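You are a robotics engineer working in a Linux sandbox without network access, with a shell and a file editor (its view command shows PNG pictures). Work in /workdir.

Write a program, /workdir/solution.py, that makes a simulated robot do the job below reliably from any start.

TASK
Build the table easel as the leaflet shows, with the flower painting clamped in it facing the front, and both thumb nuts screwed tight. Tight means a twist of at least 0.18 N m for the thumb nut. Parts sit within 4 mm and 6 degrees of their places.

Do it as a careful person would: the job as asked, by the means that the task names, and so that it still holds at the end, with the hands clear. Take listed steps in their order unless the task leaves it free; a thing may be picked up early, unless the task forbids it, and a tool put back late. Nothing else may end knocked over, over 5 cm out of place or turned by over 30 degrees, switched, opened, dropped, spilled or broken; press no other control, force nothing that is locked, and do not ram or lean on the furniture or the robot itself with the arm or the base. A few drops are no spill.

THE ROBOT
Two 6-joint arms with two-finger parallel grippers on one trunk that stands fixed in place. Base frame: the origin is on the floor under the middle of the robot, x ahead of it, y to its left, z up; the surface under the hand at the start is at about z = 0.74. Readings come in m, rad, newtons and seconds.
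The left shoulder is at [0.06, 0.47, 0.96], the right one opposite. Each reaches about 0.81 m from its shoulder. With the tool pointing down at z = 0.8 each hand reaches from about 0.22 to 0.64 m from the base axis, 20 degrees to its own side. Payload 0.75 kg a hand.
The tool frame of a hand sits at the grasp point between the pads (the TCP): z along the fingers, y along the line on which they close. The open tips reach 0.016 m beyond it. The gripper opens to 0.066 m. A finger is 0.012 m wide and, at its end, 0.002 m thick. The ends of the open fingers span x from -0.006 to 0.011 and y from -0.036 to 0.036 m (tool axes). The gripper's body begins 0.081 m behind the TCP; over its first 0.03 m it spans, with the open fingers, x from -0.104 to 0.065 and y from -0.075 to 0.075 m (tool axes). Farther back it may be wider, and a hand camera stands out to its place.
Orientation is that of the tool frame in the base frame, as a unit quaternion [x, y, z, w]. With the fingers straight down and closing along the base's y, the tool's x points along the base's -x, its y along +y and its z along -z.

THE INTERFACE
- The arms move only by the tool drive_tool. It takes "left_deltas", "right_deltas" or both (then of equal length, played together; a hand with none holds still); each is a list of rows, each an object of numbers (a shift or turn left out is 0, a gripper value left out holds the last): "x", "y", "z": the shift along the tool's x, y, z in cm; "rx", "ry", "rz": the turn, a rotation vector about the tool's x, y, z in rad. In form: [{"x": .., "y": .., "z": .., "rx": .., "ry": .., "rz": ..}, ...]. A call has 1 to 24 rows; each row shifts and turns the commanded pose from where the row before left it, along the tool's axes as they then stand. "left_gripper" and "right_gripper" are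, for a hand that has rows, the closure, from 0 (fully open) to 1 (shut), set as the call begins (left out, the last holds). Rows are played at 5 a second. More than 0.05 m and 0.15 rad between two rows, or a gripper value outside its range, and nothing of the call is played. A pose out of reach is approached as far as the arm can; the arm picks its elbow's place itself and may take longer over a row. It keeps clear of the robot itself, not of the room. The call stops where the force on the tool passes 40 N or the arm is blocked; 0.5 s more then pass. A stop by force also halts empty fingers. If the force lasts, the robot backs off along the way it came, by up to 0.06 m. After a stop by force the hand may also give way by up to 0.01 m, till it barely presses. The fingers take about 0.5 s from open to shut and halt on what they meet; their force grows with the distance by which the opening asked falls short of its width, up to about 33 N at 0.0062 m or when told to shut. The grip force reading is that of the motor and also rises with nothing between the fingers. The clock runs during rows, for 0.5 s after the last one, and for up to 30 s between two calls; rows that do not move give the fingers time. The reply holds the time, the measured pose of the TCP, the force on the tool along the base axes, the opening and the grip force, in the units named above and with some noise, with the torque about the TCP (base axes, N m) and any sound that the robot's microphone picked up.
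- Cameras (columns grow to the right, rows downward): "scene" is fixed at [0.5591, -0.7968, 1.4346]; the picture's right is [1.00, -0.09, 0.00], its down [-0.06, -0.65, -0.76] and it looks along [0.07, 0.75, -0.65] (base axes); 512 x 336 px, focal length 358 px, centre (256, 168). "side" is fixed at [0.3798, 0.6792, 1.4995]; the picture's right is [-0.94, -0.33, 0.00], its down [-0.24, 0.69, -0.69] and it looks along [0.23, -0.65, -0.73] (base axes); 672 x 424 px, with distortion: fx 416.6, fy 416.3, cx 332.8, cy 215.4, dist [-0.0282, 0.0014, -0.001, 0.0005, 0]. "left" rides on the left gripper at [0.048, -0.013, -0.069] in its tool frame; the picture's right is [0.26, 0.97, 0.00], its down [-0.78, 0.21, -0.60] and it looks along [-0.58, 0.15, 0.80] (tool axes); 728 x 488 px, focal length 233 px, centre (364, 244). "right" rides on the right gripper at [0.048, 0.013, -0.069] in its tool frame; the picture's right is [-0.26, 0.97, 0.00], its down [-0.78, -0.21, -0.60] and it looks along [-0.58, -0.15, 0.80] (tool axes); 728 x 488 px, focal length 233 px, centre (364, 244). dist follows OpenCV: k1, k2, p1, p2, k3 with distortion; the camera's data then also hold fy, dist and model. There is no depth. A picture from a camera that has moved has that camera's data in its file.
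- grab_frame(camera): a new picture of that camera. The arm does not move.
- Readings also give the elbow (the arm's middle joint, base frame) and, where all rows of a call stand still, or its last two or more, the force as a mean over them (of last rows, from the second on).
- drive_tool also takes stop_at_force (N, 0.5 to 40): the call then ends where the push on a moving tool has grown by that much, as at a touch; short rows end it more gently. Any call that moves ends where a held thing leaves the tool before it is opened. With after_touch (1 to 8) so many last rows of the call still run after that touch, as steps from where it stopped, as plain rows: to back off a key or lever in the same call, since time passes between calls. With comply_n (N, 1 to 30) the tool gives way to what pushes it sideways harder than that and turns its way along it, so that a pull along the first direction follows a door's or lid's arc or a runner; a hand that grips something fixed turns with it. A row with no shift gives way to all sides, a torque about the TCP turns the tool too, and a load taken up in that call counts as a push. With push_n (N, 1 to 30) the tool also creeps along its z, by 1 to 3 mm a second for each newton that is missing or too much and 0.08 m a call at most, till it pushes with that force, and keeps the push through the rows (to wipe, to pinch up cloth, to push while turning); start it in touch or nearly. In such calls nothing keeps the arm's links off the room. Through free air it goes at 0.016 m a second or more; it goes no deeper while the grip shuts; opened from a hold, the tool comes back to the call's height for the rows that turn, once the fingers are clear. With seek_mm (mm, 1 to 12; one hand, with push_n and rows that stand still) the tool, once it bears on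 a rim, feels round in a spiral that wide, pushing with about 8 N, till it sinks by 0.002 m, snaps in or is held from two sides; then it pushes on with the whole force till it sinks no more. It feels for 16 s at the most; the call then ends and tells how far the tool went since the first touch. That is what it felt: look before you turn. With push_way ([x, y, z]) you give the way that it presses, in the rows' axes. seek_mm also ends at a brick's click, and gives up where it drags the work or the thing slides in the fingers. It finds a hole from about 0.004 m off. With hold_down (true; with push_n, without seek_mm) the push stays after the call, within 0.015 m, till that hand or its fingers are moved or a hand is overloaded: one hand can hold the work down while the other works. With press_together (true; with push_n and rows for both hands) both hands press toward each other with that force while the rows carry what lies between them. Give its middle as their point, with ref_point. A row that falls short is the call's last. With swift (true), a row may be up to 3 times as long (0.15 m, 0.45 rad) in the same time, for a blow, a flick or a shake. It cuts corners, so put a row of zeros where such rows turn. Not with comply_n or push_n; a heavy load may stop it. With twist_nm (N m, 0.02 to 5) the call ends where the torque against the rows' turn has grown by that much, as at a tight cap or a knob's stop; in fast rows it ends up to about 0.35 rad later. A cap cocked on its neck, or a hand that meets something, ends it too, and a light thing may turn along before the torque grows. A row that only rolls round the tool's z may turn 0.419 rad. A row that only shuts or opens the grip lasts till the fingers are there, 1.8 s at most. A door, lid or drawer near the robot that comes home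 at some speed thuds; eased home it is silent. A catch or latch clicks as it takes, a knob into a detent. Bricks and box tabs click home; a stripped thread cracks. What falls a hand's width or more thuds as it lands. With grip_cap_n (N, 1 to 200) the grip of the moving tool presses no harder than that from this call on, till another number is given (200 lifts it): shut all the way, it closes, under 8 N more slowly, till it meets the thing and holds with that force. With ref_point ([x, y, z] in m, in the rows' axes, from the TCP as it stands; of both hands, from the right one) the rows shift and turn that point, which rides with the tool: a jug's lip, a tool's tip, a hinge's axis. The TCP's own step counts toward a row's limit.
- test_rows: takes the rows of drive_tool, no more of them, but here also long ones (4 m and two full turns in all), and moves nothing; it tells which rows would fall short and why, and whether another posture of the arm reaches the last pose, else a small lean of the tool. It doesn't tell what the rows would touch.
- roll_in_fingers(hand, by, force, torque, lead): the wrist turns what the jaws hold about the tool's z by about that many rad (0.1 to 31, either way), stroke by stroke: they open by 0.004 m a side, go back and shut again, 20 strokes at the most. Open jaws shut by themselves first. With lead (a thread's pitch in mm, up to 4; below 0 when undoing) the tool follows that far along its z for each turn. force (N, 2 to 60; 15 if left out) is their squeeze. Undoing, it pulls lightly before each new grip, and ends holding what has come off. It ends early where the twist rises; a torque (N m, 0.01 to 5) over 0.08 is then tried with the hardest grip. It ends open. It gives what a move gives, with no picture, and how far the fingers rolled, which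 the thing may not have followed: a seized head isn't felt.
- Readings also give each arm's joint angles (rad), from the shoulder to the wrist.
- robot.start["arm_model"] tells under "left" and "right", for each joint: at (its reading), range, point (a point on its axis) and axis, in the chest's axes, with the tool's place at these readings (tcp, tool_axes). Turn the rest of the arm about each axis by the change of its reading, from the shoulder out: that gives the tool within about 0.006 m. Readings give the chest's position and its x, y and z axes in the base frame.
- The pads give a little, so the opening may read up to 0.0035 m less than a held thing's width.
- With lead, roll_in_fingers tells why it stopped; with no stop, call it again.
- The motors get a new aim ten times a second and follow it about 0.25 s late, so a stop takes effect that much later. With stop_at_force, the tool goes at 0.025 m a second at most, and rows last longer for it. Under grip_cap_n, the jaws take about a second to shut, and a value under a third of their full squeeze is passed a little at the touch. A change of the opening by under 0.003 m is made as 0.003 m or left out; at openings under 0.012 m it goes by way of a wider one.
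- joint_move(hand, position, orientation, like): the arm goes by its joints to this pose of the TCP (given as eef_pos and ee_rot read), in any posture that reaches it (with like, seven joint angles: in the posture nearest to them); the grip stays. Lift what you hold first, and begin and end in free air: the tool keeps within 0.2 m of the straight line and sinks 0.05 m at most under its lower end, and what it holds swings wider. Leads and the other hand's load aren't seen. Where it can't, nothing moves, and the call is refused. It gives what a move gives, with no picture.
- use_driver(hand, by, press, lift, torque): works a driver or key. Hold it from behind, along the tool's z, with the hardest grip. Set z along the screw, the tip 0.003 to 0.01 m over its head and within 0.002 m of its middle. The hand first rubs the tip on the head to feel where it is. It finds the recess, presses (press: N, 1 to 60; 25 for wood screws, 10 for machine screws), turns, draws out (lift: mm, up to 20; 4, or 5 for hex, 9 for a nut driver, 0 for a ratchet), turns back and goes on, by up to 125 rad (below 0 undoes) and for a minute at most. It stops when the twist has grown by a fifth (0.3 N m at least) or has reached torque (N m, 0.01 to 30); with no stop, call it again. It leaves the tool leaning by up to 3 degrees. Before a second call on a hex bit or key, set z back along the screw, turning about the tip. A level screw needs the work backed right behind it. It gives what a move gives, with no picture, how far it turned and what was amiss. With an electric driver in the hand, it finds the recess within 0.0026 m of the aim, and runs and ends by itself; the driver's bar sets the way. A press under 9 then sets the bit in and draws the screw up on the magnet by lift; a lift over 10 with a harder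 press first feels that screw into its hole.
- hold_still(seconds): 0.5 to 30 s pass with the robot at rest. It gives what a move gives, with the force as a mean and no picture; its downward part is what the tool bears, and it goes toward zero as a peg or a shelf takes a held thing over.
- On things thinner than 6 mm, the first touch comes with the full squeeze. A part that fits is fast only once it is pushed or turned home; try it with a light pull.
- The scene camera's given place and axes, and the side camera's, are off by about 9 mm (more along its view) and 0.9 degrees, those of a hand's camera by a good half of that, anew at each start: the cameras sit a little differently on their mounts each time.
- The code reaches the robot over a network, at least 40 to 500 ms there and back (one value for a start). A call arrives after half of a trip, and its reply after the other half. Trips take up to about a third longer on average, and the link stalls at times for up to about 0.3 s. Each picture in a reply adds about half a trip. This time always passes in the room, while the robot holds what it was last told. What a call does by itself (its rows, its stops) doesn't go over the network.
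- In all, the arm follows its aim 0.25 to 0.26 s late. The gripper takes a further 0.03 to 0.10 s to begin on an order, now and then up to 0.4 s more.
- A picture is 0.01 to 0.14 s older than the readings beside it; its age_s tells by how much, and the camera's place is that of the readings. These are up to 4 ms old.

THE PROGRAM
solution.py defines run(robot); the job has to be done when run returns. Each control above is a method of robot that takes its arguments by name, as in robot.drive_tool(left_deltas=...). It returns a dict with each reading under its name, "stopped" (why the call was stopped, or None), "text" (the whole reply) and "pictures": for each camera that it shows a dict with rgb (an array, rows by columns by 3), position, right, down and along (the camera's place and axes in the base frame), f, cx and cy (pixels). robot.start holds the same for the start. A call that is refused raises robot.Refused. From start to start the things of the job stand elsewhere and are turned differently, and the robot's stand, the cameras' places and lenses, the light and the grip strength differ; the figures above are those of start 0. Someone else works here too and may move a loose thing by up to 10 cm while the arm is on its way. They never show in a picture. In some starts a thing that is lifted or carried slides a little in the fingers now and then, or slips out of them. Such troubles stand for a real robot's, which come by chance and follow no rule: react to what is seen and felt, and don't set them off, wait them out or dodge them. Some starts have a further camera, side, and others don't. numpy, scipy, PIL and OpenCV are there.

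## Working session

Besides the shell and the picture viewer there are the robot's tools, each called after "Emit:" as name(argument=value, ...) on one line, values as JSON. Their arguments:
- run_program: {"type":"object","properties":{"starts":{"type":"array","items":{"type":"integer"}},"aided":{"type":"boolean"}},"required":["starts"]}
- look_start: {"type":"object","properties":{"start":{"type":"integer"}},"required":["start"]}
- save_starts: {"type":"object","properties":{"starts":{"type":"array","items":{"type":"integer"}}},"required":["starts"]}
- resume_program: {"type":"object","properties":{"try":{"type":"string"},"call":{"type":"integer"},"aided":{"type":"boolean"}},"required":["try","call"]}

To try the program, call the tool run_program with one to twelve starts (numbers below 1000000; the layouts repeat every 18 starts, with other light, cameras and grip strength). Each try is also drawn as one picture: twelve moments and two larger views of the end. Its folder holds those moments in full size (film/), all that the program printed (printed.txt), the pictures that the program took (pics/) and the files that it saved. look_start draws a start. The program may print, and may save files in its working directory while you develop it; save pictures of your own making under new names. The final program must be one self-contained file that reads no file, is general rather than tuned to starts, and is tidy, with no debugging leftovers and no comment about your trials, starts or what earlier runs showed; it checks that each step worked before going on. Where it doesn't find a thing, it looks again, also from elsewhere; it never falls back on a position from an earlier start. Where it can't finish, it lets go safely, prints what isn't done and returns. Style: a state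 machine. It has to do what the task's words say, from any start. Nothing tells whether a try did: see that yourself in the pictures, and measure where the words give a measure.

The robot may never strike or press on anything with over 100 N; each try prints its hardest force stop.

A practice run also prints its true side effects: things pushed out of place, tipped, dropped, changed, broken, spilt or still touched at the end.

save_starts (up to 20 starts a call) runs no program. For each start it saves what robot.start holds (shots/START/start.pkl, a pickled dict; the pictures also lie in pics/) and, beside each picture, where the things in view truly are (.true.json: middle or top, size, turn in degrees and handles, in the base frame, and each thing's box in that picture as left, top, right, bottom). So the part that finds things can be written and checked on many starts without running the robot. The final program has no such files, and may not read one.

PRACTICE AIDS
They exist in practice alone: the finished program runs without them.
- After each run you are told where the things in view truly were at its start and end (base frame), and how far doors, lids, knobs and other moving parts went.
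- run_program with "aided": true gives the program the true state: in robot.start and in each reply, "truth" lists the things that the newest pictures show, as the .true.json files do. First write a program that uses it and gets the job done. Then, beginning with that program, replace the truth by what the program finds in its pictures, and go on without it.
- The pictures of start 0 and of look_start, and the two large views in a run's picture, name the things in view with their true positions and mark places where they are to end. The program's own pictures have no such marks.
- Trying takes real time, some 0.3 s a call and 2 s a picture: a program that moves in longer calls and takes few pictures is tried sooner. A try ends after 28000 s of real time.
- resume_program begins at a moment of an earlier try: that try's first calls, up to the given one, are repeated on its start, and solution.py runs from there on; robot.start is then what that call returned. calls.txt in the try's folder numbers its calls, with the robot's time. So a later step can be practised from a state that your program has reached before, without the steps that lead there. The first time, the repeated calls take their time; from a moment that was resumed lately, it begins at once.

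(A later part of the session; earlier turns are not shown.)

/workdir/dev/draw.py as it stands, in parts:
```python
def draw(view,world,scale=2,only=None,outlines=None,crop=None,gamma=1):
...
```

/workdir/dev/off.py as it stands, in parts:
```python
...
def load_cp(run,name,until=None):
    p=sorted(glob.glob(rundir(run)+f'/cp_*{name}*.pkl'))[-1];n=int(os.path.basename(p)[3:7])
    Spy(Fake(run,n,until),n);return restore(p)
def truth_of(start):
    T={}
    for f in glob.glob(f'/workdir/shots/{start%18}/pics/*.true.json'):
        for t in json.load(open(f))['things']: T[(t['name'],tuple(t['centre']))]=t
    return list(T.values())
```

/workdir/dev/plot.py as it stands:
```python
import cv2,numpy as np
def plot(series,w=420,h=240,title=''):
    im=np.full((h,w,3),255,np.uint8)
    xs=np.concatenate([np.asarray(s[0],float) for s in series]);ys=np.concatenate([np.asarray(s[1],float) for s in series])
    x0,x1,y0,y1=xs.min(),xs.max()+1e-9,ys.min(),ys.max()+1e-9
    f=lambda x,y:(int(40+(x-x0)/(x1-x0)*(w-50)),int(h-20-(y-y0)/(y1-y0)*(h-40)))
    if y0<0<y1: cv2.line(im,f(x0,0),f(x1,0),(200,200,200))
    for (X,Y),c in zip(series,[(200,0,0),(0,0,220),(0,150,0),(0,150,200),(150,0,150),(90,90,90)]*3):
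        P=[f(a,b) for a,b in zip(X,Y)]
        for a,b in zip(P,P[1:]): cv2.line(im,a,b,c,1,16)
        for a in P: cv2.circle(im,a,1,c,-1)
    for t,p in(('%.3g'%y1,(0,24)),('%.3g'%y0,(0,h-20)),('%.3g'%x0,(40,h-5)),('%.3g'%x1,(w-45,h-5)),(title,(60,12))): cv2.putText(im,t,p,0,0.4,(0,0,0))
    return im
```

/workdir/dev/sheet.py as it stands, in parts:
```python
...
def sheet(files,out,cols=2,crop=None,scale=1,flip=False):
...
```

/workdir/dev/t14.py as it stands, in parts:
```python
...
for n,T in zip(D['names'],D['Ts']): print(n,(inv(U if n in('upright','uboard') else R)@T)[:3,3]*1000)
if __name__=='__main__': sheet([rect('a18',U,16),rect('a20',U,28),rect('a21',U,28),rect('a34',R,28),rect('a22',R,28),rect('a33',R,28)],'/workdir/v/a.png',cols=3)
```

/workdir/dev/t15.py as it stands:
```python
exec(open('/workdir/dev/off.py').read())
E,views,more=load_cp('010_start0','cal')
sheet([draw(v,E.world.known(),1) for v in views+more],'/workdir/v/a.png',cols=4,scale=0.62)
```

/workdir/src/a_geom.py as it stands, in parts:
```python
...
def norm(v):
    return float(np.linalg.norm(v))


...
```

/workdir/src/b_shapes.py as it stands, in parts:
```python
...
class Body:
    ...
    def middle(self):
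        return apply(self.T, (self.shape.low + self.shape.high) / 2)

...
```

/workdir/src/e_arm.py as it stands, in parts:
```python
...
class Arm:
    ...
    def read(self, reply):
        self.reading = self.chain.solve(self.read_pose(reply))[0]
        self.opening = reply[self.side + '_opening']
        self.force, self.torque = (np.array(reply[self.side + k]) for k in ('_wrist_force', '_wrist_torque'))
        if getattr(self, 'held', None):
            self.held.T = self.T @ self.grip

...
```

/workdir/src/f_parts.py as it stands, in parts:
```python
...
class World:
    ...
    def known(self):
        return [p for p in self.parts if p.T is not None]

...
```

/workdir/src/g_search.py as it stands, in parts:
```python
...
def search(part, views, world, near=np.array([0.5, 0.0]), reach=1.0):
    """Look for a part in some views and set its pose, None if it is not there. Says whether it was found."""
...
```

```bash
cd /workdir && cat src/f_parts.py src/g_search.py src/h_look.py
```

```text
# ---------------------------------------------------------------- the kit (mm; x to the back, y to the left, z up)

SPAN = 60  # from the easel's middle to each upright


def slotted(x, half_length, z, hole, middle=0):
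    """A bar along y with a rectangular hole for each upright."""
    near, far = max(x[0], middle - hole[0]), middle + hole[0]
    inner, outer = SPAN - hole[1], SPAN + hole[1]
    sides = [box(part, (-half_length, half_length), z) for part in ((x[0], near), (far, x[1])) if part[0] < part[1]]
    return sides + [box((near, far), y, z) for y in ((-half_length, -outer), (-inner, inner), (outer, half_length))]


BASE = Shape([box((-75, 65), (-100, 100), (0, 21))] + slotted((-20, 20), 100, (21, 51), (7.15, 11.15)))
UPRIGHT = Shape([stack([(0, 5.2, 9.2), (3, 7, 11), (225.3, 7, 11), (232, 3.6, 7.5)]),
                 rod([(232, 2.8), (253.5, 2.8), (255, 1.6)], STEEL),
                 rod([(-7.02, 2.9), (7.02, 2.9)], HOLE, (0, 67), axis=0)])
PIN = Shape([rod([(0, 1.8), (1, 2.6), (18, 2.6)], STEEL), rod([(18, 6.5), (33, 6.5), (34, 5.7)], RED)], 0.5 * MM)
LEDGE = Shape(slotted((-33, 18), 105, (0, 14), (7.45, 11.45)) + slotted((-6, 18), 105, (14, 26), (7.45, 11.45))
              + [box((-33, -24.5), (-105, 105), (14, 26))])
PAINTING = Shape([box((-7.5, 7.5), (-85, 85), (0, 120), WHITE)])
CLAMP = Shape(slotted((-33, 18), 83, (6, 18), (7.4, 11.4)) + slotted((-5.8, 18), 83, (0, 6), (7.4, 11.4))
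              + [box((-33, -28.2), (-83, 83), (0, 6))])
RAIL = Shape([box((-11, 11), (-83, 83), (0, 14))]
             + [rod([(-0.02, 3.3), (14.02, 3.3)], HOLE, (0, s * SPAN)) for s in (-1, 1)])
NUT = Shape([rod([(0, 7), (6, 7)], KNOB), rod([(6, 14.2), (15.5, 14.2), (17, 13)], KNOB)], 0.5 * MM)
UPRIGHT_BOARD = Shape([box((-100, 100), (-140, 140), (0, 8), BOARD), box((-85, -45), (25, 135), (8, 28))]
                      + [box((-15, 95), (y - 5, y + 5), (8, 16)) for y in (-70, 90)])
RAIL_BOARD = Shape([box((-122, 122), (-115, 115), (0, 8), BOARD)]
                   + [box((x - 4, x + 4), (y - 8, y + 8), (8, 26)) for x in (92.5, 117.5) for y in (-60, 60)])
IN_HOLDER = pose(np.array([105, 0, 8]) * MM)  # the painting on the rail board

FLAT, ON_FRONT, ON_SIDE, OVERTURNED = np.eye(4), turn(Y, np.pi / 2), turn(X, np.pi / 2), turn(Y, np.pi)


class Part(Body):
    """A thing of the job: what it looks like, and the ways in which it can lie."""

    def __init__(self, name, shape, material, rests, halves=2):
        super().__init__(name, shape)
        self.material, self.rests, self.halves = material, rests, halves
        self.seat = None  # its pose in the base's frame once it is built in


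class World:
    def __init__(self):
        self.base = Part('base', BASE, WOOD, [FLAT])
        self.boards = [Part('upright board', UPRIGHT_BOARD, BOARD, [FLAT]),
                       Part('rail board', RAIL_BOARD, BOARD, [FLAT])]
        self.uprights = [Part('upright', UPRIGHT, WOOD, [ON_FRONT, ON_SIDE]) for _ in range(2)]
        self.pins = [Part('stop pin', PIN, RED, [FLAT, ON_FRONT]) for _ in range(2)]
        self.ledge = Part('ledge', LEDGE, WOOD, [FLAT])
        self.painting = Part('painting', PAINTING, WHITE, [FLAT])
        self.clamp = Part('clamp', CLAMP, WOOD, [FLAT])
        self.rail = Part('head rail', RAIL, WOOD, [FLAT], halves=1)
        self.nuts = [Part('thumb nut', NUT, KNOB, [FLAT]) for _ in range(2)]
        self.parts = [self.base, *self.boards, self.painting, self.ledge, self.clamp, *self.uprights, self.rail,
                      *self.pins, *self.nuts]

    def known(self):
        return [p for p in self.parts if p.T is not None]

    def floor(self, points, but):
        """The height of what lies under some points."""
        above = points.mean(0) + 10 * Z
        below = [p for p in self.known() if p is not but and p.T[2, 3] < TABLE_Z + 0.04]
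        return max(TABLE_Z, above[2] - cast(below, above, unit(points - above))[0].min())

    def lay(self, part, xy, R):
        """Set a part's pose to rest, turned by R, with its middle over xy."""
        part.T = pose(R=R)
        part.T = shifted(part.T, np.r_[xy, 0] - part.middle())
        long = np.linalg.svd(part.shape.corners - part.shape.corners.mean(0))[2][0]
        line = part.middle() + np.linspace(-0.4, 0.4, 41)[:, None] * (R @ long) * np.ptp(part.shape.corners @ long)
        floor = TABLE_Z if part is self.base or part in self.boards else self.floor(line, part)
        part.T = shifted(part.T, Z * (floor - part.corners()[:, 2].min()))


# ---------------------------------------------------------------- finding things

CELL = 2.5 * MM
AREA = np.stack(np.meshgrid(np.arange(0.25, 0.85, CELL), np.arange(-0.65, 0.65, CELL), indexing='ij'), axis=-1)


def ramp(x, zero, one):
    return np.clip((x - zero) / (one - zero), 0, 1)


def likeness(colours, material):
    """From 0 to 1: how much each colour looks like a material."""
    r, g, b = np.moveaxis(colours + 1, -1, 0)
    light, warm, red = (r + g + b) / 3, (r - b) / (r + b), (r - g) / (r + g)
    grey = ramp(np.abs(warm), 0.15, 0.08) * ramp(np.abs(red), 0.12, 0.06)
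    brown = ramp(warm, 0.08, 0.16) * ramp(red, 0.3, 0.24) * ramp(red, 0.0, 0.04)
    if material == WOOD:
        return brown * ramp(light, 62, 85)
    if material == BOARD:
        return brown * (0.6 + 0.4 * ramp(light, 110, 80))
    if material == RED:
        return ramp(red, 0.25, 0.38)
    if material == KNOB:
        return grey * ramp(light, 100, 80)
    return grey * (ramp(light, 135, 165) if material == WHITE else ramp(light, 55, 80))


def cover(view, solids, grow=3):
    """A mask of the pixels that (pose, solid) pairs take up."""
    mask = np.zeros(view.rgb.shape[:2], np.uint8)
    for T, solid in solids:
        pixels, depth = view.project(apply(T, solid.corners))
        if depth.min() > 0:
            cv2.fillConvexPoly(mask, cv2.convexHull(np.clip(pixels, -2e4, 2e4).round().astype(np.int32)), 1)
    return cv2.dilate(mask, np.ones((grow, grow), np.uint8)) > 0


def plan_view(views, material, z, bodies):
    """Over the table at height z: above 0 where the views agree on a material that no known body explains."""
    total, count = np.zeros(AREA.shape[:2]), np.zeros(AREA.shape[:2])
    for view in views:
        alike = (WOOD, BOARD) if material == BOARD else (material,)
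        explained = cover(view, [(b.T, s) for b in bodies for s in b.shape.solids if s.material in alike])
        fingers = cover(view, [(b.T, s) for b in view.grippers() for s in b.shape.solids])
        vote = np.where(explained | fingers, 0, 2.6 * likeness(view.colours(), material) - 1.6)
        pixels, depth = view.project(np.dstack([AREA, np.full(AREA.shape[:2], z)]))
        weight = view.inside(pixels) * (depth > 0.03) / (0.02 + depth ** 2)
        seen = sample(np.dstack([vote, 1 - fingers - 0.5 * (explained & ~fingers)]).astype(np.float32), pixels)
        total, count = total + weight * seen[..., 0], count + weight * seen[..., 1]
    return np.clip(total / (count + 1), -1, 1).astype(np.float32)


def guesses(part, rest, views, world, near, reach, count=4):
    """Poses at which the part's footprint fills a patch of its colour, the likeliest first."""
    own = np.vstack([apply(rest, s.corners) for s in part.shape.solids if s.material == part.material])
    lowest, half = apply(rest, part.shape.corners)[:, 2].min(), np.ptp(own, axis=0)[:2] / 2
    offset = (apply(rest, (part.shape.low + part.shape.high) / 2) - (own.min(0) + own.max(0)) / 2)[:2]
    height = 8 * MM if part.material == BOARD else 6 * MM + (own[:, 2].min() + 2 * own[:, 2].max()) / 3 - lowest
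    others = [p for p in world.known() if p is not part]
    plan = plan_view(views, part.material, TABLE_Z + height, others)
    rim = np.clip(0.6 * half.min(), 5 * MM, 12 * MM)
    steps = np.arange(-int(norm(half + rim) / CELL), int(norm(half + rim) / CELL) + 1) * CELL
    cells = np.stack(np.meshgrid(steps, steps, indexing='ij'), axis=-1)
    yaws = np.arange(0, np.pi, 4 * DEG) if half.max() > 20 * MM else [0]
    scores = []
    for yaw in yaws:
        out = np.abs(cells @ about(2, yaw)[:2, :2]) - half
        inside, ring = out.max(-1) <= 0, (out.max(-1) > CELL) & (out.max(-1) < rim + CELL)
        ends = ring & (out[..., half.argmax()] > CELL)
        kernel = inside / inside.sum() - 0.5 * ring / ring.sum() - 0.15 * ends / max(ends.sum(), 1)
        scores.append(cv2.filter2D(plan, -1, kernel.astype(np.float32), borderType=cv2.BORDER_CONSTANT))
    score, which = np.max(scores, axis=0), np.argmax(scores, axis=0)
    score[np.linalg.norm(AREA - near[:2], axis=-1) > reach] = -1
    for _ in range(count):
        cell = np.unravel_index(score.argmax(), score.shape)
        if score[cell] < 0.35:
            return
        upright_round = len(yaws) == 1 and abs(rest[2, 2]) > 0.9
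        turns = [0] if upright_round else np.arange(8) * np.pi / 4 if len(yaws) == 1 else np.arange(part.halves) * np.pi
        for yaw in yaws[which[cell]] + np.array(turns):
            yield AREA[cell] + about(2, yaw)[:2, :2] @ offset, about(2, yaw) @ rest[:3, :3]
        score[np.linalg.norm(AREA - AREA[cell], axis=-1) < max(25 * MM, 0.3 * half.max())] = -1


def jitter(views, exact=0):
    """The slack that the arms' readings leave to the cameras; the first few views are taken as exact."""
    return [Slack([view], (0.6, 0.12)) for view in views[exact:]]


def refit(part, views, world, sigma, wide=False, exact=0):
    """Fit one part, within sigma along and about the room's axes. Gives the share of its edges that was found."""
    poses, bodies = [v.T for v in views], world.known()
    if wide:
        hunt(views, Slack([part], sigma, pose(part.middle())), bodies)
    share, points = fit(views, [part], [Slack([part], sigma, pose(part.middle()))] + jitter(views, exact), bodies)[part]
    for view, T in zip(views, poses):
        view.T = T
    return share


def filled(part, views, world):
    """How much the part's faces, where they should show, have its colour."""
    values = []
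    for view in views:
        own = np.vstack([s.corners for s in part.shape.solids if s.material == part.material])
        mix = np.random.default_rng(0).dirichlet(np.full(len(own), 1.5 / len(own)), 150)
        pixels, depth = view.project(apply(part.T, mix @ own * 0.85 + own.mean(0) * 0.15))
        pixels, bodies = pixels[view.inside(pixels) & (depth > 0.02)], world.known() + view.grippers()
        _, _, material, which = cast(bodies, view.T[:3, 3], view.rays(pixels))
        pixels = pixels[(which == bodies.index(part)) & (material == part.material)].round().astype(int)
        values.extend(likeness(view.rgb[pixels[:, 1], pixels[:, 0]] * view.gain, part.material))
    return np.sum(values) / (len(values) + 3)


def search(part, views, world, near=np.array([0.5, 0.0]), reach=1.0):
    """Look for a part in some views and set its pose, None if it is not there. Says whether it was found."""
    best, found = 0.45, None
    for rest in part.rests:
        part.T = None
        for xy, R in list(guesses(part, rest, views, world, near, reach)):
            world.lay(part, xy, R)
            close = sorted((v for v in views if shows(v, part.middle(), world, part)),
                           key=lambda v: norm(v.T[:3, 3] - part.middle()))[:3]
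            if close:
                share = refit(part, close, world, (5, 5, 3, 3, 3, 4), wide=True)
                worth = share * min(1, 0.3 + filled(part, close, world))
                if worth > best:
                    best, found = worth, part.T
            if best > 0.85:
                break
    part.T = found
    return found is not None


def shows(view, point, world, but=None):
    """Whether a point is in a view and not hidden."""
    pixel, depth = view.project(point)
    bodies = [b for b in world.known() + view.grippers() if b is not but]
    sight = point - view.T[:3, 3]
    return bool(depth > 0.03 and view.inside(pixel, 8)
                and cast(bodies, view.T[:3, 3], unit(sight)[None])[0][0] > norm(sight) - 12 * MM)


# ---------------------------------------------------------------- calibration

def white_balance(views):
    """Gains that turn the table, the commonest dull colour on it, into a middle grey."""
    points = np.c_[AREA[60:200:3, 60:-60:3].reshape(-1, 2)]
    points, colours = np.c_[points, np.full(len(points), TABLE_Z)], []
    for view in views:
        pixels, depth = view.project(points)
        pixels = pixels[view.inside(pixels) & (depth > 0.05)].round().astype(int)
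        colours.extend(view.rgb[pixels[:, 1], pixels[:, 0]].astype(float) + 1)
    colours = np.array(colours)
    colours = colours[colours.mean(1) > 0.55 * np.percentile(colours.mean(1), 75)]
    warm = colours[:, 0] / colours[:, 2]
    return 120 / np.median(colours[warm <= np.percentile(warm, 50)], axis=0)


def fit_mount(arm, views):
    """The camera's pose on the hand and its spread, from the fingers, which stay dark in every picture."""
    view, aloft = copy(views[0]), pose(3 * Z)
    view.__dict__.pop('image', None)
    grey = np.max([v.colours().mean(2) for v in views], axis=0)
    view.rgb, view.gain = np.dstack([np.minimum(grey, 135)] * 3), np.ones(3)
    view.T, view.riders, view.others = aloft @ arm.given_mount, [], []
    fingers = arm.gripper(aloft)[:2]
    slack = Slack(fingers, (6, 0.7), view.T)
    hunt([view], slack, fingers, blurs=(14, 8, 4, 2))
    shares = fit([view], fingers, [slack], fingers, (12, 8, 5, 3, 2))
    if min(share for share, _ in shares.values()) < 0.6:
        raise Trouble(f'the {arm.side} camera does not show its fingers clearly')
    return inv(fingers[0].T @ pose(Y * arm.opening / 2)) @ view.T, slack.spread


def calibrate(arms, mounts, sightings, base):
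    """Joint offsets, camera mounts and the base's pose from sightings (view, camera in the base's frame, spread)."""
    rest = base.T

    def unpack(x):
        for k, arm in enumerate(arms):
            own = x[3 + 12 * k:15 + 12 * k]
            arm.offset, arm.mount = own[:6], mounts[arm][0] @ pose(own[6:9], rot(own[9:]))
        base.T = nudged(rest, np.array([x[0], x[1], 0, 0, 0, x[2]]))

    def weights(spread, floor):
        return np.linalg.inv(np.linalg.cholesky(spread + np.diag(np.repeat(floor, 3) * UNITS) ** 2))

    def errors(x):
        unpack(x)
        out = []
        for k, arm in enumerate(arms):
            out += [arm.offset / (np.array([1.5, 0.5, 0.5, 2.5, 1.5, 1.5]) * DEG),
                    weights(mounts[arm][1], (0.1, 0.02)) @ x[9 + 12 * k:15 + 12 * k]]
        for view, seen, spread in sightings:
            T = view.arm.chain.tool(view.reading + view.arm.offset) @ view.arm.mount
            out.append(weights(spread, (0.5, 0.1)) @ gap(inv(base.T @ seen) @ T, np.eye(4)))
        return np.concatenate(out)

    start = np.r_[np.zeros(3), np.concatenate([np.r_[arm.offset, np.zeros(6)] for arm in arms])]
    result = least_squares(errors, start, loss='soft_l1', f_scale=2, x_scale=0.01)
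    return np.linalg.norm(errors(result.x)[24:].reshape(-1, 6), axis=1)


# ---------------------------------------------------------------- looking

def square(middle, half):
    return middle + half * np.array([[0, 0, 0], [1, 1, 0], [1, -1, 0], [-1, 1, 0], [-1, -1, 0]])


class Eyes:
    """Takes the hand cameras to where they see something."""

    def __init__(self, robot):
        self.robot, self.world = robot, World()
        self.arms = self.left, self.right = [Arm(side, robot, self.world) for side in ('left', 'right')]
        self.left.other, self.right.other = self.right, self.left
        self.dice = np.random.default_rng(0)

    def vantages(self, arm, points, distance, toward, spread, cost=None, room=20 * MM, but=(), floor=0.0):
        """Joint angles from which the camera sees points past its fingers, the best first."""
        points, count, dice = np.atleast_2d(points), 4000, self.dice
        ways = unit(unit(toward) + spread * dice.normal(size=(count, 3)) * dice.random((count, 1)))
        across = unit(np.cross(ways, dice.normal(size=(count, 3))))
        spots = about(0, -dice.uniform(0.2, 0.6, count)) @ about(1, dice.normal(0, 0.12, count))
        ranges = distance * dice.uniform(0.9, 1.4, count)
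        cameras = np.tile(np.eye(4), (count, 1, 1))
        cameras[:, :3, :3] = np.stack([across, np.cross(-ways, across), -ways], axis=-1) @ spots
        cameras[:, :3, 3] = points.mean(0) + ways * ranges[:, None]
        tools = cameras @ inv(arm.mount)
        Q, margin = arm.chain.solve(tools)
        lens = View(self.robot.start['pictures'][arm.side], np.eye(4), arm.gain)
        pixels = lens.project((points - cameras[:, None, :3, 3]) @ cameras[:, :3, :3])[0]
        fingers = cover(lens, [(b.T, s) for b in arm.gripper(inv(arm.mount))[:2] for s in b.shape.solids], 21)
        hidden = ~lens.inside(pixels, 25) | (sample(fingers.astype(np.uint8), pixels) > 0)
        costs = (1 - ways @ unit(toward)) * 3 / max(spread, 0.3) + 2 * ranges / distance + 4 * hidden.mean(1)
        costs += 0.25 * np.linalg.norm((Q - arm.q) * [1.5, 1.5, 1.5, 1, 1, 0.6], axis=1) if cost is None else cost(Q)
        order = [k for k in np.argsort(costs) if margin[k] > 0.08 and tools[k, 2, 3] > floor]
        bodies = [b for b in self.world.known() + arm.other.gripper(arm.other.T) if b not in but]
        for k in order[:400]:
            sight = points - cameras[k, :3, 3]
            free = cast(bodies, cameras[k, :3, 3], unit(sight))[0] > np.linalg.norm(sight, axis=1) - 10 * MM
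            if free.mean() > 0.74 and arm.clearance(Q[k])[0] >= room:
                yield Q[k]

    def look(self, arm, *wishes, **more):
        """A view from the best vantage that has a free way to it, or None."""
        for q in islice(self.vantages(arm, *wishes, **more), 3):
            corners = arm.route(q)
            if corners:
                arm.travel(q, corners)
                return arm.view()
        return None

    def park(self, arm):
        """Take an arm out of the other one's way, hand down and high."""
        out = unit([1, -0.25 * np.sign(arm.chain.shoulder[1]), 0])
        R = np.column_stack([-out, np.cross(out, -Z), -Z])
        arm.travel(arm.chain.solve(pose(arm.chain.shoulder + 0.33 * out + 0.08 * Z, R))[0])

    def varied_views(self, arm, point, distance, count, earlier=(), floor=0.0):
        """Views of a point from postures as unlike each other as can be."""
        views = list(earlier)
        for _ in range(count):
            taken = np.array([v.reading for v in views] + [arm.reading])

            def sameness(Q):
                return -2.0 * np.minimum(cdist(Q * [2, 2, 2, 1, 1, 0.7], taken * [2, 2, 2, 1, 1, 0.7]).min(1), 1.6)

            toward = Z + 0.6 * unit((arm.chain.shoulder - point) * [1, 1, 0])
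            view = self.look(arm, square(point, 0.08), distance, toward, 0.8, sameness, but=[self.world.base],
                             floor=floor)
            views += [view] if view else []
        return views[len(earlier):]

    def update(self, views):
        for view in views:
            view.T = view.arm.chain.tool(view.reading + view.arm.offset) @ view.arm.mount
            view.riders, view.gain = view.arm.gripper(inv(view.arm.mount))[:2], view.arm.gain
            view.__dict__.pop('image', None)

    def sight_base(self, view, doubt):
        """The camera's pose in the base's frame, with its spread, or None."""
        base, rest = self.world.base, self.world.base.T
        hunt([view], Slack([base], doubt, view.T), [base])
        slack = Slack([base], (15, 5), view.T)
        share, points = fit([view], [base], [slack], self.world.known(), (12, 8, 6, 4, 3, 2))[base]
        seen, base.T = inv(base.T) @ view.T, rest
        return (view, seen, slack.spread) if share > 0.6 and points > 60 else None

    def calibrate(self):
        """Find the base, and from it and the fingers where the cameras and the hands truly are."""
        base, views, mounts = self.world.base, [], {}
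        for arm in self.arms:
            self.park(arm)
        for middle in ([0.52, 0, TABLE_Z], [0.55, 0.15, TABLE_Z], [0.55, -0.15, TABLE_Z]):
            for arm in self.arms:
                views += self.varied_views(arm, np.array(middle), 0.32, 3, floor=TABLE_Z + 0.2)
                self.park(arm)
                own = [v for v in views if v.arm is arm]
                arm.gain = white_balance(own)
                self.update(own)
                mounts[arm] = fit_mount(arm, own)
                arm.mount = mounts[arm][0]
            self.update(views)
            if any(search(base, [view], self.world) for view in views[::-1]):
                break
        else:
            raise Trouble('the base is nowhere in view')
        self.world.lay(base, base.middle()[:2], about(2, heading(base.T[:3, 0])))
        for doubt in ((6, 2.5), (3, 0.8), None, (2, 0.5)):
            if doubt is None:
                for arm in self.arms:
                    views += self.varied_views(arm, base.middle(), 0.24, 3, [v for v in views if v.arm is arm],
                                               floor=TABLE_Z + 0.15)
                    self.park(arm)
                continue
            sightings = [s for s in (self.sight_base(view, doubt) for view in views) if s]
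            errors = calibrate(self.arms, mounts, sightings, base)
            self.update(views)
        for arm in self.arms:
            if sum(s[0].arm is arm and error < 6 for s, error in zip(sightings, errors)) < 3:
                raise Trouble(f'the {arm.side} camera\'s views of the base do not agree')
        return views
```

```bash
cd /workdir && cat dev/harness.py dev/off.py dev/draw.py dev/sheet.py dev/e3.py; ls runs/011_start8 runs/011_start8/pics | head -60; cat shots/0/pics/*scene*.true.json | head -50
```

```text
# ================================================================ DEV HARNESS (not part of the final program)
import pickle, time, os, sys, traceback, io
np.set_printoptions(precision=2, suppress=True, linewidth=170)
_LOG = open('log.txt', 'a') if not globals().get('OFFLINE') else sys.stdout
_ROBOT = [None]
def log(*a):
    r = _ROBOT[0]
    print('[%d]' % (r.count if r else 0), *a, file=_LOG, flush=True)
def mm(T): return np.r_[T[:3, 3] * 1000, rotvec(T[:3, :3]) / DEG].round(1)
class Spy:
    def __init__(s, robot, count=0):
        s.robot, s.start, s.Refused, s.count, s.last = robot, robot.start, robot.Refused, count, robot.start
        s.out = open('replies.pkl', 'wb') if not globals().get('OFFLINE') else None
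        s.store('start', {}, robot.start); _ROBOT[0] = s; s.truth = robot.start.get('truth')
    def store(s, name, kw, r):
        if s.out is None: return
        r = dict(r)
        if r.get('pictures'):
            r['pictures'] = {c: dict(p, rgb=cv2.imencode('.png', p['rgb'], [cv2.IMWRITE_PNG_COMPRESSION, 1])[1]) for c, p in r['pictures'].items()}
        pickle.dump((s.count, name, kw, r), s.out); s.out.flush()
    def __getattr__(s, name):
        f = getattr(s.robot, name)
        def call(**kw):
            r = f(**kw); s.count += 1; s.store(name, kw, r)
            if 'truth' in r: s.truth = r['truth']
            if 'time_s' in r: s.last = r
            if r.get('stopped') or any('out of reach' in k for k in r): log('STOP', name, r['text'][:300].replace('\n', ' | '))
            if any('sound' in k or 'hear' in k or 'microphone' in k for k in r): log('SOUND', {k: v for k, v in r.items() if 'sound' in k or 'hear' in k or 'microphone' in k})
            return r
        return call
_SHAPES = {k: v for k, v in list(globals().items()) if isinstance(v, Shape)}
class _P(pickle.Pickler):
    def persistent_id(s, o):
        if isinstance(o, Spy): return ('robot',)
        if isinstance(o, Shape):
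            for k, v in _SHAPES.items():
                if v is o: return ('shape', k)
            for k, v in FINGERS.items():
                if v is o: return ('finger', k)
        if isinstance(o, type) and globals().get(o.__name__) is o and o.__module__ == Body.__module__: return ('class', o.__name__)
class _U(pickle.Unpickler):
    def persistent_load(s, k):
        return _ROBOT[0] if k[0] == 'robot' else FINGERS[k[1]] if k[0] == 'finger' else globals()[k[1]]
def checkpoint(obj, name):
    if globals().get('OFFLINE'): return
    with open('cp_%04d_%s.pkl' % (_ROBOT[0].count, name), 'wb') as f: _P(f).dump(obj)
def restore(path):
    with open(path, 'rb') as f: return _U(f).load()
_view = Arm.view
def _numbered(s):
    v = _view(s); v.n = _ROBOT[0].count; return v
Arm.view = _numbered
"""Offline: load src + harness; replies(run) ; replay(run, checkpoint)"""
import sys,pickle,glob,json,time,os
sys.path.insert(0,'/workdir/dev')
from sheet import sheet
from plot import plot
OFFLINE=True
for _f in sorted(glob.glob('/workdir/src/*.py'))+['/workdir/dev/harness.py','/workdir/dev/draw.py']:
    exec(compile(open(_f).read(),_f,'exec'),globals())
def rundir(run): return sorted(glob.glob(f'/workdir/runs/*{run}'))[-1]
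def replies(run):
    out={}
    with open(rundir(run)+'/replies.pkl','rb') as f:
        while True:
            try: n,name,kw,r=pickle.load(f)
            except (EOFError,pickle.UnpicklingError): return out
            out[n]=(name,kw,r)
def decode(r):
    r=dict(r)
    if r.get('pictures'): r['pictures']={c:dict(p,rgb=cv2.imdecode(p['rgb'],1)) for c,p in r['pictures'].items()}
    return r
class Done(BaseException): pass
class Fake:
    class Refused(Exception): pass
    def __init__(s,run,n=None,until=None):
        s.R=replies(run);s.n=min(s.R) if n is None else n;s.start=decode(s.R[min(s.R)][2]);s.until=until or max(s.R)
    def __getattr__(s,name):
        def call(**kw):
            s.n+=1
            if s.n>s.until: raise Done(f'end {s.n}')
            if s.R[s.n][0]!=name: raise Done(f'diverged at {s.n}: {name} vs {s.R[s.n][0]}')
            return decode(s.R[s.n][2])
        return call
def load_cp(run,name,until=None):
    p=sorted(glob.glob(rundir(run)+f'/cp_*{name}*.pkl'))[-1];n=int(os.path.basename(p)[3:7])
    Spy(Fake(run,n,until),n);return restore(p)
def truth_of(start):
    T={}
    for f in glob.glob(f'/workdir/shots/{start%18}/pics/*.true.json'):
        for t in json.load(open(f))['things']: T[(t['name'],tuple(t['centre']))]=t
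    return list(T.values())
def draw(view,world,scale=2,only=None,outlines=None,crop=None,gamma=1):
    rgb=view.rgb if gamma==1 else (255*(view.rgb/255.)**gamma).astype(np.uint8)
    im=cv2.resize(rgb[:,:,::-1],None,fx=scale,fy=scale,interpolation=cv2.INTER_CUBIC)
    def pt(p): return tuple(np.round(((p+0.5)*scale-0.5)*16).astype(int))
    bodies=world+view.grippers()
    for b in (bodies if only is None else only):
        sh,T=b.shape,b.T
        if not len(sh.points): continue
        w=apply(T,sh.points);px,d=view.project(w);eye=view.T[:3,3]
        facing=np.einsum('nij,nj->ni',sh.normals,apply(inv(T),eye)-sh.points)>0
        k=np.flatnonzero((d>0.02)&view.inside(px,0)&np.where(sh.smooth,facing.sum(1)==1,facing.any(1)))
        k=k[cast(bodies,eye,view.rays(px[k]))[0]>np.linalg.norm(w[k]-eye,axis=1)-0.7e-3]
        a=np.round((px[k]+0.5)*scale-0.5).astype(int); im[np.minimum(a[:,1],im.shape[0]-1),np.minimum(a[:,0],im.shape[1]-1)]=(0,255,0)
    for o in outlines or []:
        for p,f in zip(o.target,o.strength>0): cv2.circle(im,pt(p),16,(255,0,255) if f else (0,0,255),-1,8,4)
    if crop is not None: im=im[max(0,int(crop[1]*scale)):int(crop[3]*scale),max(0,int(crop[0]*scale)):int(crop[2]*scale)]
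    return im
import cv2,numpy as np,sys
def sheet(files,out,cols=2,crop=None,scale=1,flip=False):
    ims=[]
    for f in files:
        a=cv2.imread(f) if isinstance(f,str) else f
        if crop: a=a[crop[1]:crop[3],crop[0]:crop[2]]
        if flip: a=np.ascontiguousarray(a[::-1,::-1])
        if scale!=1: a=cv2.resize(a,None,fx=scale,fy=scale,interpolation=cv2.INTER_CUBIC if scale>1 else cv2.INTER_AREA)
        a=a.copy()
        if isinstance(f,str): cv2.putText(a,f.split('/')[-1][:-4],(4,14),0,0.5,(0,255,255),1)
        ims.append(a)
    h=max(a.shape[0] for a in ims);w=max(a.shape[1] for a in ims)
    ims=[cv2.copyMakeBorder(a,0,h-a.shape[0],0,w-a.shape[1],0) for a in ims]
    while len(ims)%cols: ims.append(np.zeros_like(ims[0]))
    cv2.imwrite(out,np.vstack([np.hstack(ims[i:i+cols]) for i in range(0,len(ims),cols)]))
def run(robot):
    robot=Spy(robot); t=time.time()
    _cal=globals()['calibrate']
    def cal(*a):
        e=_cal(*a); log('cal',len(e),e,[np.r_[x.offset/DEG,mm(inv(x.given_mount)@x.mount)] for x in a[0]],mm(a[3].T)); return e
    globals()['calibrate']=cal
    E=Eyes(robot)
    views=E.calibrate()
    log('calibrated',time.time()-t,E.left.gain,E.right.gain)
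    more=[]
    for arm in E.arms:
        s=np.sign(arm.chain.shoulder[1]);p=E.world.base.T[:3,3]+[-0.04,0.28*s,0]
        for tw in ([-0.35,0.45*s,1],[-0.35,-0.35*s,1],[-0.7,0,1]):
            more.append(E.look(arm,square(p,0.13),0.3,tw,0.2,floor=TABLE_Z+0.17))
        E.park(arm)
    checkpoint((E,views,more),'cal')
runs/011_start8:
calls.txt
cp_0062_cal.pkl
film
film.png
log.txt
pics
printed.txt
replies.pkl
solution.py

runs/011_start8/pics:
000_left.json
000_left.png
000_right.json
000_right.png
000_scene.json
000_scene.png
000_side.json
000_side.png
007_left.json
007_left.png
011_left.json
011_left.png
014_left.json
014_left.png
021_right.json
021_right.png
024_right.json
024_right.png
028_right.json
028_right.png
035_left.json
035_left.png
039_left.json
039_left.png
045_left.json
045_left.png
053_right.json
053_right.png
058_right.json
058_right.png
062_right.json
062_right.png
068_left.json
068_left.png
071_left.json
071_left.png
074_left.json
074_left.png
078_right.json
078_right.png
080_right.json
080_right.png
083_right.json
083_right.png
{"time_s": 0.0, "things": [{"name": "easel upright", "centre": [0.557, -0.282, 0.763], "size": [0.022, 0.014, 0.255], "yaw": -180.0, "tilt": 90, "foot_top_z": [0.756, 0.77], "box": [230, 201, 245, 293]}, {"name": "stop pin", "centre": [0.454, -0.152, 0.765], "size": [0.013, 0.013, 0.034], "yaw": 72.0, "tilt": 0, "foot_top_z": [0.748, 0.782], "box": [191, 198, 197, 209]}, {"name": "easel upright", "centre": [0.621, -0.281, 0.763], "size": [0.022, 0.014, 0.255], "yaw": -180.0, "tilt": 90, "foot_top_z": [0.756, 0.77], "box": [255, 199, 275, 290]}, {"name": "stop pin", "centre": [0.51, -0.133, 0.757], "size": [0.013, 0.013, 0.034], "yaw": 164.0, "tilt": 0, "foot_top_z": [0.74, 0.774], "box": [214, 193, 219, 204]}, {"name": "easel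 ledge", "centre": [0.478, 0.291, 0.761], "size": [0.21, 0.051, 0.026], "yaw": -93.0, "tilt": 0, "foot_top_z": [0.748, 0.774], "box": [197, 95, 216, 134]}, {"name": "flower painting", "centre": [0.674, 0.28, 0.808], "size": [0.17, 0.015, 0.12], "yaw": -93.0, "tilt": 0, "foot_top_z": [0.748, 0.868], "box": [260, 73, 267, 129]}, {"name": "canvas clamp", "centre": [0.559, 0.286, 0.757], "size": [0.166, 0.051, 0.018], "yaw": -93.0, "tilt": 0, "foot_top_z": [0.748, 0.766], "box": [222, 99, 238, 129]}, {"name": "head rail", "centre": [0.625, 0.283, 0.755], "size": [0.166, 0.022, 0.014], "yaw": -93.0, "tilt": 0, "foot_top_z": [0.748, 0.762], "box": [246, 100, 253, 129]}, {"name": "thumb nut", "centre": [0.487, -0.307, 0.756], "size": [0.029, 0.029, 0.017], "yaw": 90.0, "tilt": 0, "foot_top_z": [0.748, 0.765], "box": [200, 249, 214, 263]}, {"name": "thumb nut", "centre": [0.507, -0.417, 0.756], "size": [0.029, 0.029, 0.017], "yaw": 84.0, "tilt": 0, "foot_top_z": [0.748, 0.765], "box": [209, 292, 224, 308]}, {"name": "upright board", "centre": [0.549, -0.281, 0.754], "size": [0.28, 0.2, 0.028], "yaw": -90.0, "tilt": 0, "foot_top_z": [0.74, 0.768], "box": [188, 201, 286, 308]}, {"name": "easel base", "centre": [0.594, -0.005, 0.765], "size": [0.2, 0.14, 0.051], "yaw": -90.0, "tilt": 0, "foot_top_z": [0.74, 0.791], "box": [221, 136, 274, 195]}]}
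```

View /workdir/start0/pics/000_scene.png

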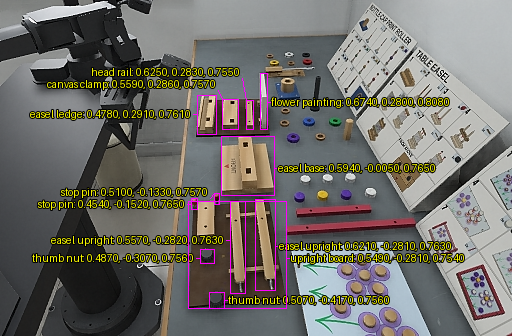

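View /workdir/start0/pics/000_side.png

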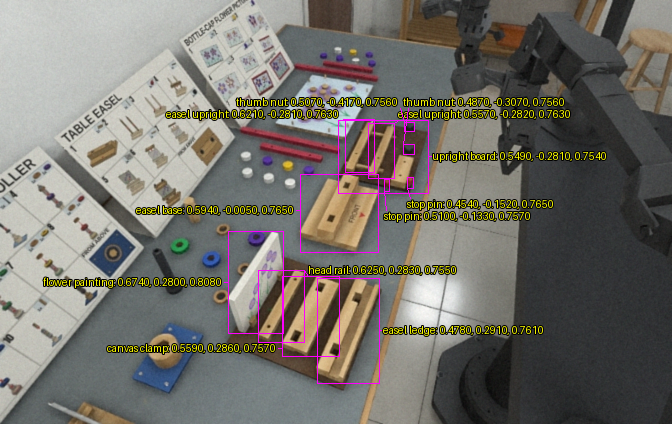

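```bash
cd /workdir && cat > dev/s1.py <<'EOF'
exec(open('/workdir/dev/off.py').read())
NAMES={'upright':'easel upright','stop pin':'stop pin','ledge':'easel ledge','painting':'flower painting','clamp':'canvas clamp','head rail':'head rail','thumb nut':'thumb nut','base':'easel base','upright board':'upright board','rail board':'rail board'}
def report(W,K):
    T=truth_of(K)
    b=[t for t in T if t['name']=='easel base'][0]
    off=W.base.middle()-b['centre']; off[2]=0
    for p in W.parts:
        c=[t for t in T if t['name']==NAMES[p.name]]
        if p.T is None: print('  ',p.name,'NOT FOUND',[t['centre'] for t in c]); continue
        if not c: print('  ',p.name,'no truth',p.middle()); continue
        t=min(c,key=lambda t:norm(p.middle()-off-t['centre']))
        print('  ',p.name,'err',((p.middle()-off-t['centre'])*1000).round(0),'x-axis',p.T[:3,0].round(2),'z',p.T[:3,2].round(2),'| truth yaw',t['yaw'],'tilt',t['tilt'])
if __name__=='__main__':
  for K in map(int,sys.argv[1:]):
    E,views,more=load_cp(f'011_start{K}' if K else '010_start0','cal')
    more=[m for m in more if m]; W=E.world
    print('start',K,len(more))
    for p in W.parts[1:]:
        t=time.time(); search(p,more+views,W); print(p.name,round(time.time()-t,1),end='; ')
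    print(); report(W,K)
    sheet([draw(v,W.known(),1) for v in more],f'v/s1_{K}.png',cols=3)
EOF
python dev/s1.py 0
```

```text
start 0 6
upright board 2.5; rail board 2.2; painting 0.6; ledge 1.2; clamp 1.1; upright 1.7; upright 1.9; head rail 0.8; stop pin 1.0; stop pin 4.8; thumb nut 0.8; thumb nut 0.7; 
   base err [0. 0. 0.] x-axis [1.   0.01 0.  ] z [0. 0. 1.] | truth yaw -90.0 tilt 0
   upright board err [ 2. -1. -1.] x-axis [ 1.    0.02 -0.  ] z [ 0. -0.  1.] | truth yaw -90.0 tilt 0
   rail board no truth [0.57 0.29 0.75]
   painting NOT FOUND [[0.674, 0.28, 0.808]]
   ledge err [-1. -1. -0.] x-axis [ 1.   -0.04  0.  ] z [-0.  0.  1.] | truth yaw -93.0 tilt 0
   clamp err [-1.  0. -0.] x-axis [ 1.   -0.05  0.01] z [-0.01  0.    1.  ] | truth yaw -93.0 tilt 0
   upright err [ 2. 23. -0.] x-axis [ 0.02  0.01 -1.  ] z [-0.02  1.    0.01] | truth yaw -180.0 tilt 90
   upright err [ 2. 23. -1.] x-axis [ 0.02  0.01 -1.  ] z [-0.03  1.    0.01] | truth yaw -180.0 tilt 90
   head rail err [-0.  0. -0.] x-axis [ 1.   -0.05  0.02] z [-0.02  0.01  1.  ] | truth yaw -93.0 tilt 0
   stop pin err [ 1. -0. -0.] x-axis [ 1.   -0.02  0.03] z [-0.03 -0.01  1.  ] | truth yaw 164.0 tilt 0
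   stop pin err [ 0. -2.  1.] x-axis [ 1.   -0.02 -0.02] z [0.02 0.01 1.  ] | truth yaw 72.0 tilt 0
   thumb nut err [ 4. -1. -2.] x-axis [1.   0.02 0.01] z [-0.01  0.06  1.  ] | truth yaw 84.0 tilt 0
   thumb nut err [ 2. -1. -1.] x-axis [ 1.  0. -0.] z [ 0.   -0.01  1.  ] | truth yaw 90.0 tilt 0
```

View /workdir/v/s1_0.png

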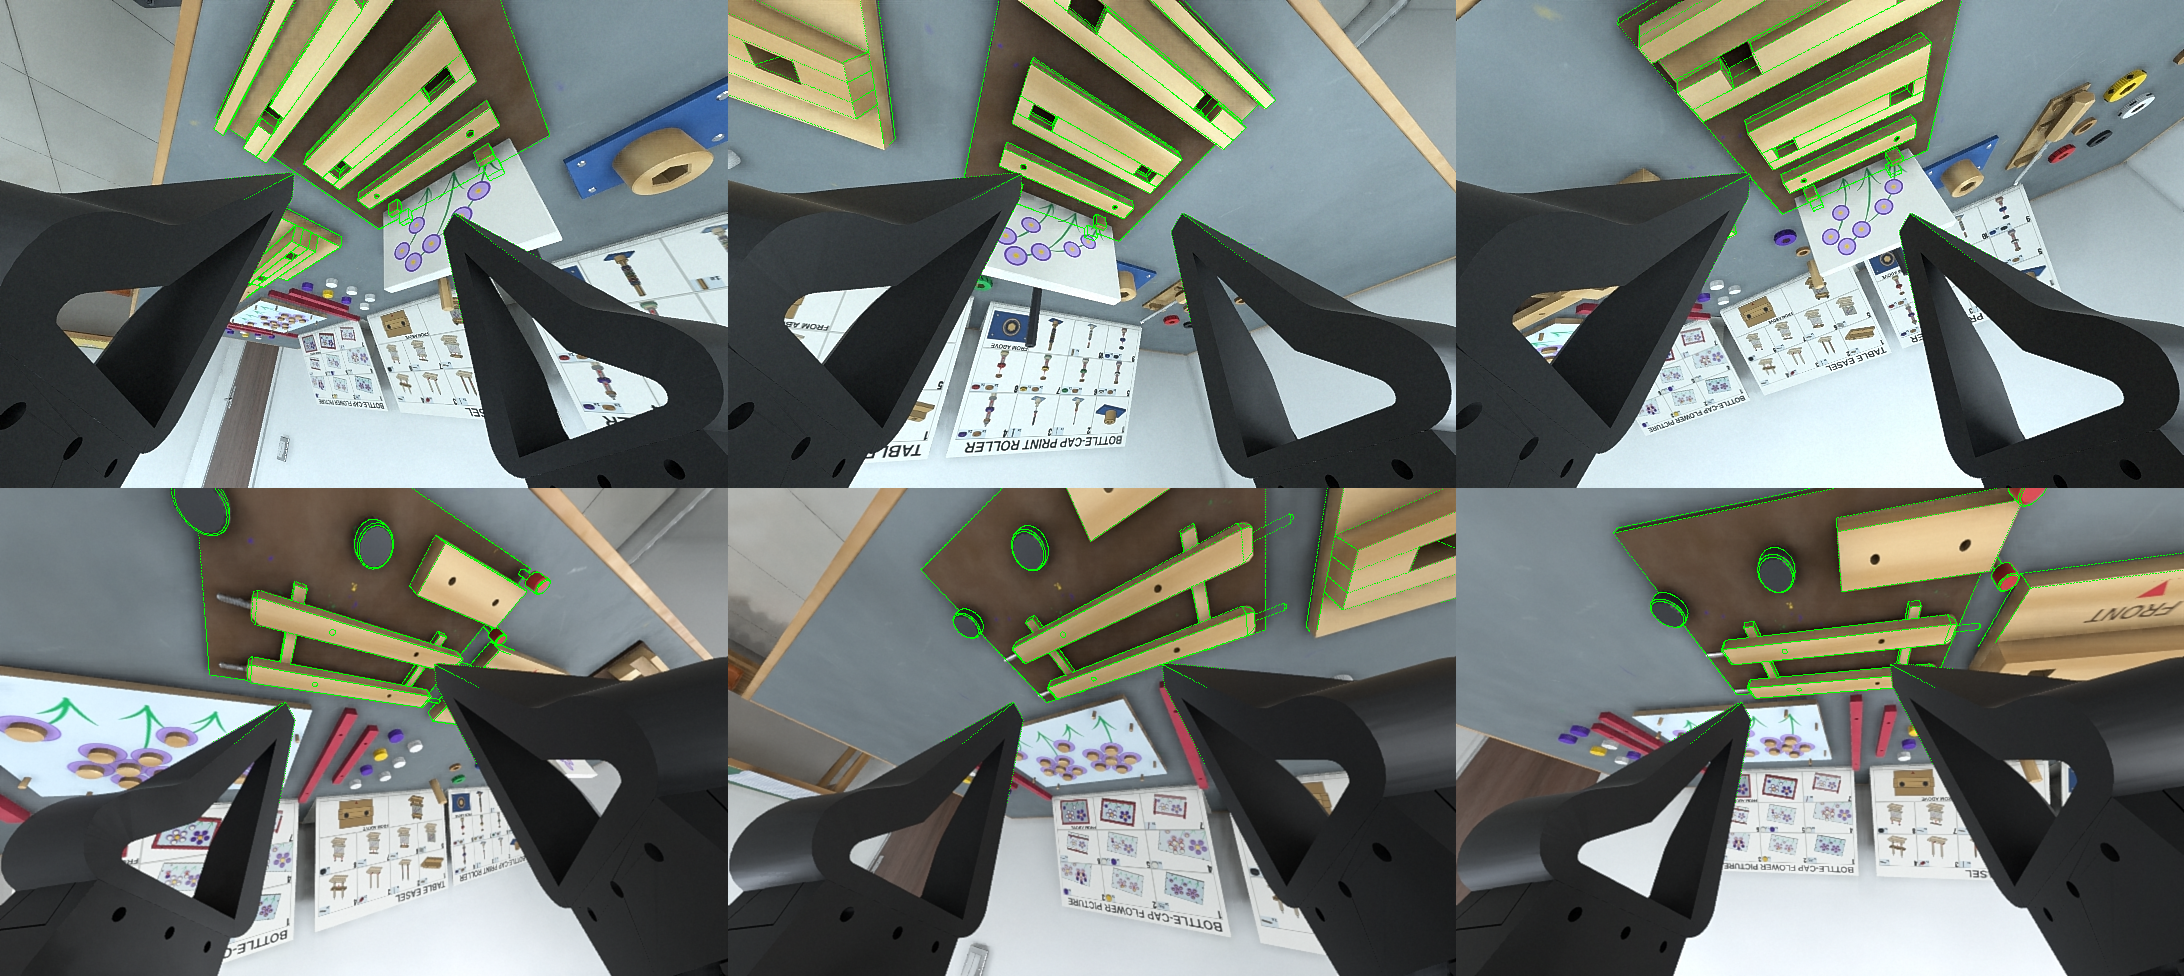

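```bash
cd /workdir && head -12 runs/011_start8/calls.txt | cut -c1-200; tail -3 runs/011_start8/calls.txt | cut -c1-200; cat > dev/s2.py <<'EOF'
exec(open('/workdir/dev/off.py').read())
for K in range(18):
    T=truth_of(K); b=np.array([t for t in T if t['name']=='easel base'][0]['centre'])
    def f(n): return ' '.join('(%d,%d,y%d,t%d)'%(*((np.array(t['centre'])-b)[:2]*1000),t['yaw'],t['tilt']) if 'pin' not in n and 'nut' not in n else '(%d,%d%s)'%(*((np.array(t['centre'])-b)[:2]*1000),',t%d'%t['tilt'] if t['tilt'] else '') for t in T if t['name']==n)
    print(K,b[:2],'UB',f('upright board'),'pins',f('stop pin'),'nuts',f('thumb nut'),'L',f('easel ledge'),'P',f('flower painting'),'R',f('head rail'))
EOF
python dev/s2.py
```

```text
1 5.3 s drive_tool
2 10.0 s drive_tool
3 15.5 s drive_tool
4 16.4 s drive_tool
5 16.6 s grab_frame
6 22.2 s drive_tool
7 23.9 s drive_tool
8 24.1 s grab_frame
9 28.8 s drive_tool
10 28.9 s grab_frame
11 34.5 s drive_tool
12 35.8 s drive_tool
60 183.2 s grab_frame
61 188.9 s drive_tool
62 190.1 s drive_tool
0 [ 0.59 -0.01] UB (-44,-276,y-90,t0) pins (-139,-147) (-83,-128) nuts (-106,-302) (-86,-412) L (-115,296,y-93,t0) P (80,285,y-93,t0) R (31,288,y-93,t0)
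1 [ 0.59 -0.01] UB (-45,-295,y-86,t0) pins (-92,-161) (-135,-154) nuts (-99,-305) (-95,-422) L (-124,284,y-88,t0) P (72,290,y-88,t0) R (23,288,y-88,t0)
2 [0.59 0.04] UB (-50,-268,y-94,t0) pins (-160,-340) (-153,-394) nuts (-130,-296) (-119,-357) L (-106,303,y-94,t0) P (88,291,y-94,t0) R (40,294,y-94,t0)
3 [ 0.59 -0.01] UB (-60,-289,y-86,t0) pins (-107,-189,t6) (-19,-135) nuts (-131,-289) (-117,-386) L (-111,273,y-86,t0) P (84,286,y-86,t0) R (35,283,y-86,t0)
4 [0.54 0.04] UB (-45,-268,y-87,t0) pins (-147,-151) (-78,-213) nuts (-125,-282) (-135,-423,t24) L (-132,250,y-93,t0) P (63,239,y-93,t0) R (15,242,y-93,t0)
5 [0.54 0.1 ] UB (-47,-307,y-95,t0) pins (-147,-241) (-142,-178) nuts (-90,-303) (-109,-372) L (-135,245,y-92,t0) P (60,236,y-92,t0) R (6,306,y-95,t0)
6 [0.59 0.04] UB (-49,-293,y-95,t0) pins (-128,-165,t6) (-157,-271) nuts (-112,-313) (-131,-363) L (-132,319,y80,t0) P (67,255,y-97,t0) R (19,261,y-97,t0)
7 [0.49 0.04] UB (-65,-262,y-89,t0) pins (-153,-178) (62,-228) nuts (-111,-275) (-112,-401) L (-145,287,y-91,t0) P (51,283,y-91,t0) R (2,284,y-91,t0)
8 [0.49 0.04] UB (-48,-288,y-92,t0) pins (-149,-152) (59,-217) nuts (-111,-311) (-101,-395) L (-152,234,y90,t14) P (82,235,y-89,t0) R (34,235,y-89,t0)
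9 [0.59 0.04] UB (-50,-292,y-87,t0) pins (-88,-167) (55,-250) nuts (-118,-309) (-124,-374) L (-134,231,y-76,t0) P (72,272,y-91,t0) R (23,273,y-91,t0)
10 [ 0.49 -0.01] UB (-59,-290,y-82,t0) pins (-29,-124) (38,-236) nuts (-135,-320) (-106,-391) L (-113,308,y-92,t0) P (81,301,y-92,t0) R (33,303,y-92,t0)
11 [ 0.54 -0.06] UB (-36,-263,y-92,t0) pins (-145,-226) (-64,-141) nuts (-98,-286) (-117,-407,t28) L (-131,235,y-89,t0) P (64,237,y-89,t0) R (17,237,y-89,t0)
12 [0.54 0.1 ] UB (-36,-291,y-88,t0) pins (-144,-152) (-89,-331) nuts (-107,-284) (-120,-386) L (-116,257,y-96,t0) P (78,237,y-96,t0) R (29,242,y-96,t0)
13 [0.59 0.04] UB (-50,-264,y-92,t0) pins (-149,-385) (-86,-471,t90) nuts (-98,-274) (-112,-328) L (-120,269,y-98,t0) P (74,242,y-98,t0) R (29,297,y87,t0)
14 [ 0.59 -0.01] UB (-48,-291,y-87,t0) pins (-72,-288,t90) (-145,-239) nuts (-104,-338) (-105,-387) L (-106,237,y82,t0) P (93,283,y-87,t0) R (44,281,y-87,t0)
15 [ 0.54 -0.06] UB (-59,-271,y-93,t0) pins (-153,-189) (59,-344) nuts (-122,-292) (-110,-361) L (-111,228,y95,t0) P (80,262,y-89,t0) R (43,286,y94,t0)
16 [ 0.59 -0.06] UB (-47,-296,y-87,t0) pins (-78,-180,t90) (-147,-354) nuts (-111,-297) (-85,-418) L (-133,371,y-72,t0) P (81,303,y-87,t0) R (32,300,y-87,t0)
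17 [0.54 0.04] UB (-37,-276,y-92,t0) pins (-98,-257) (-145,-324) nuts (-92,-346) (-103,-412) L (-111,258,y-93,t0) P (84,246,y-93,t0) R (35,249,y-93,t0)
```

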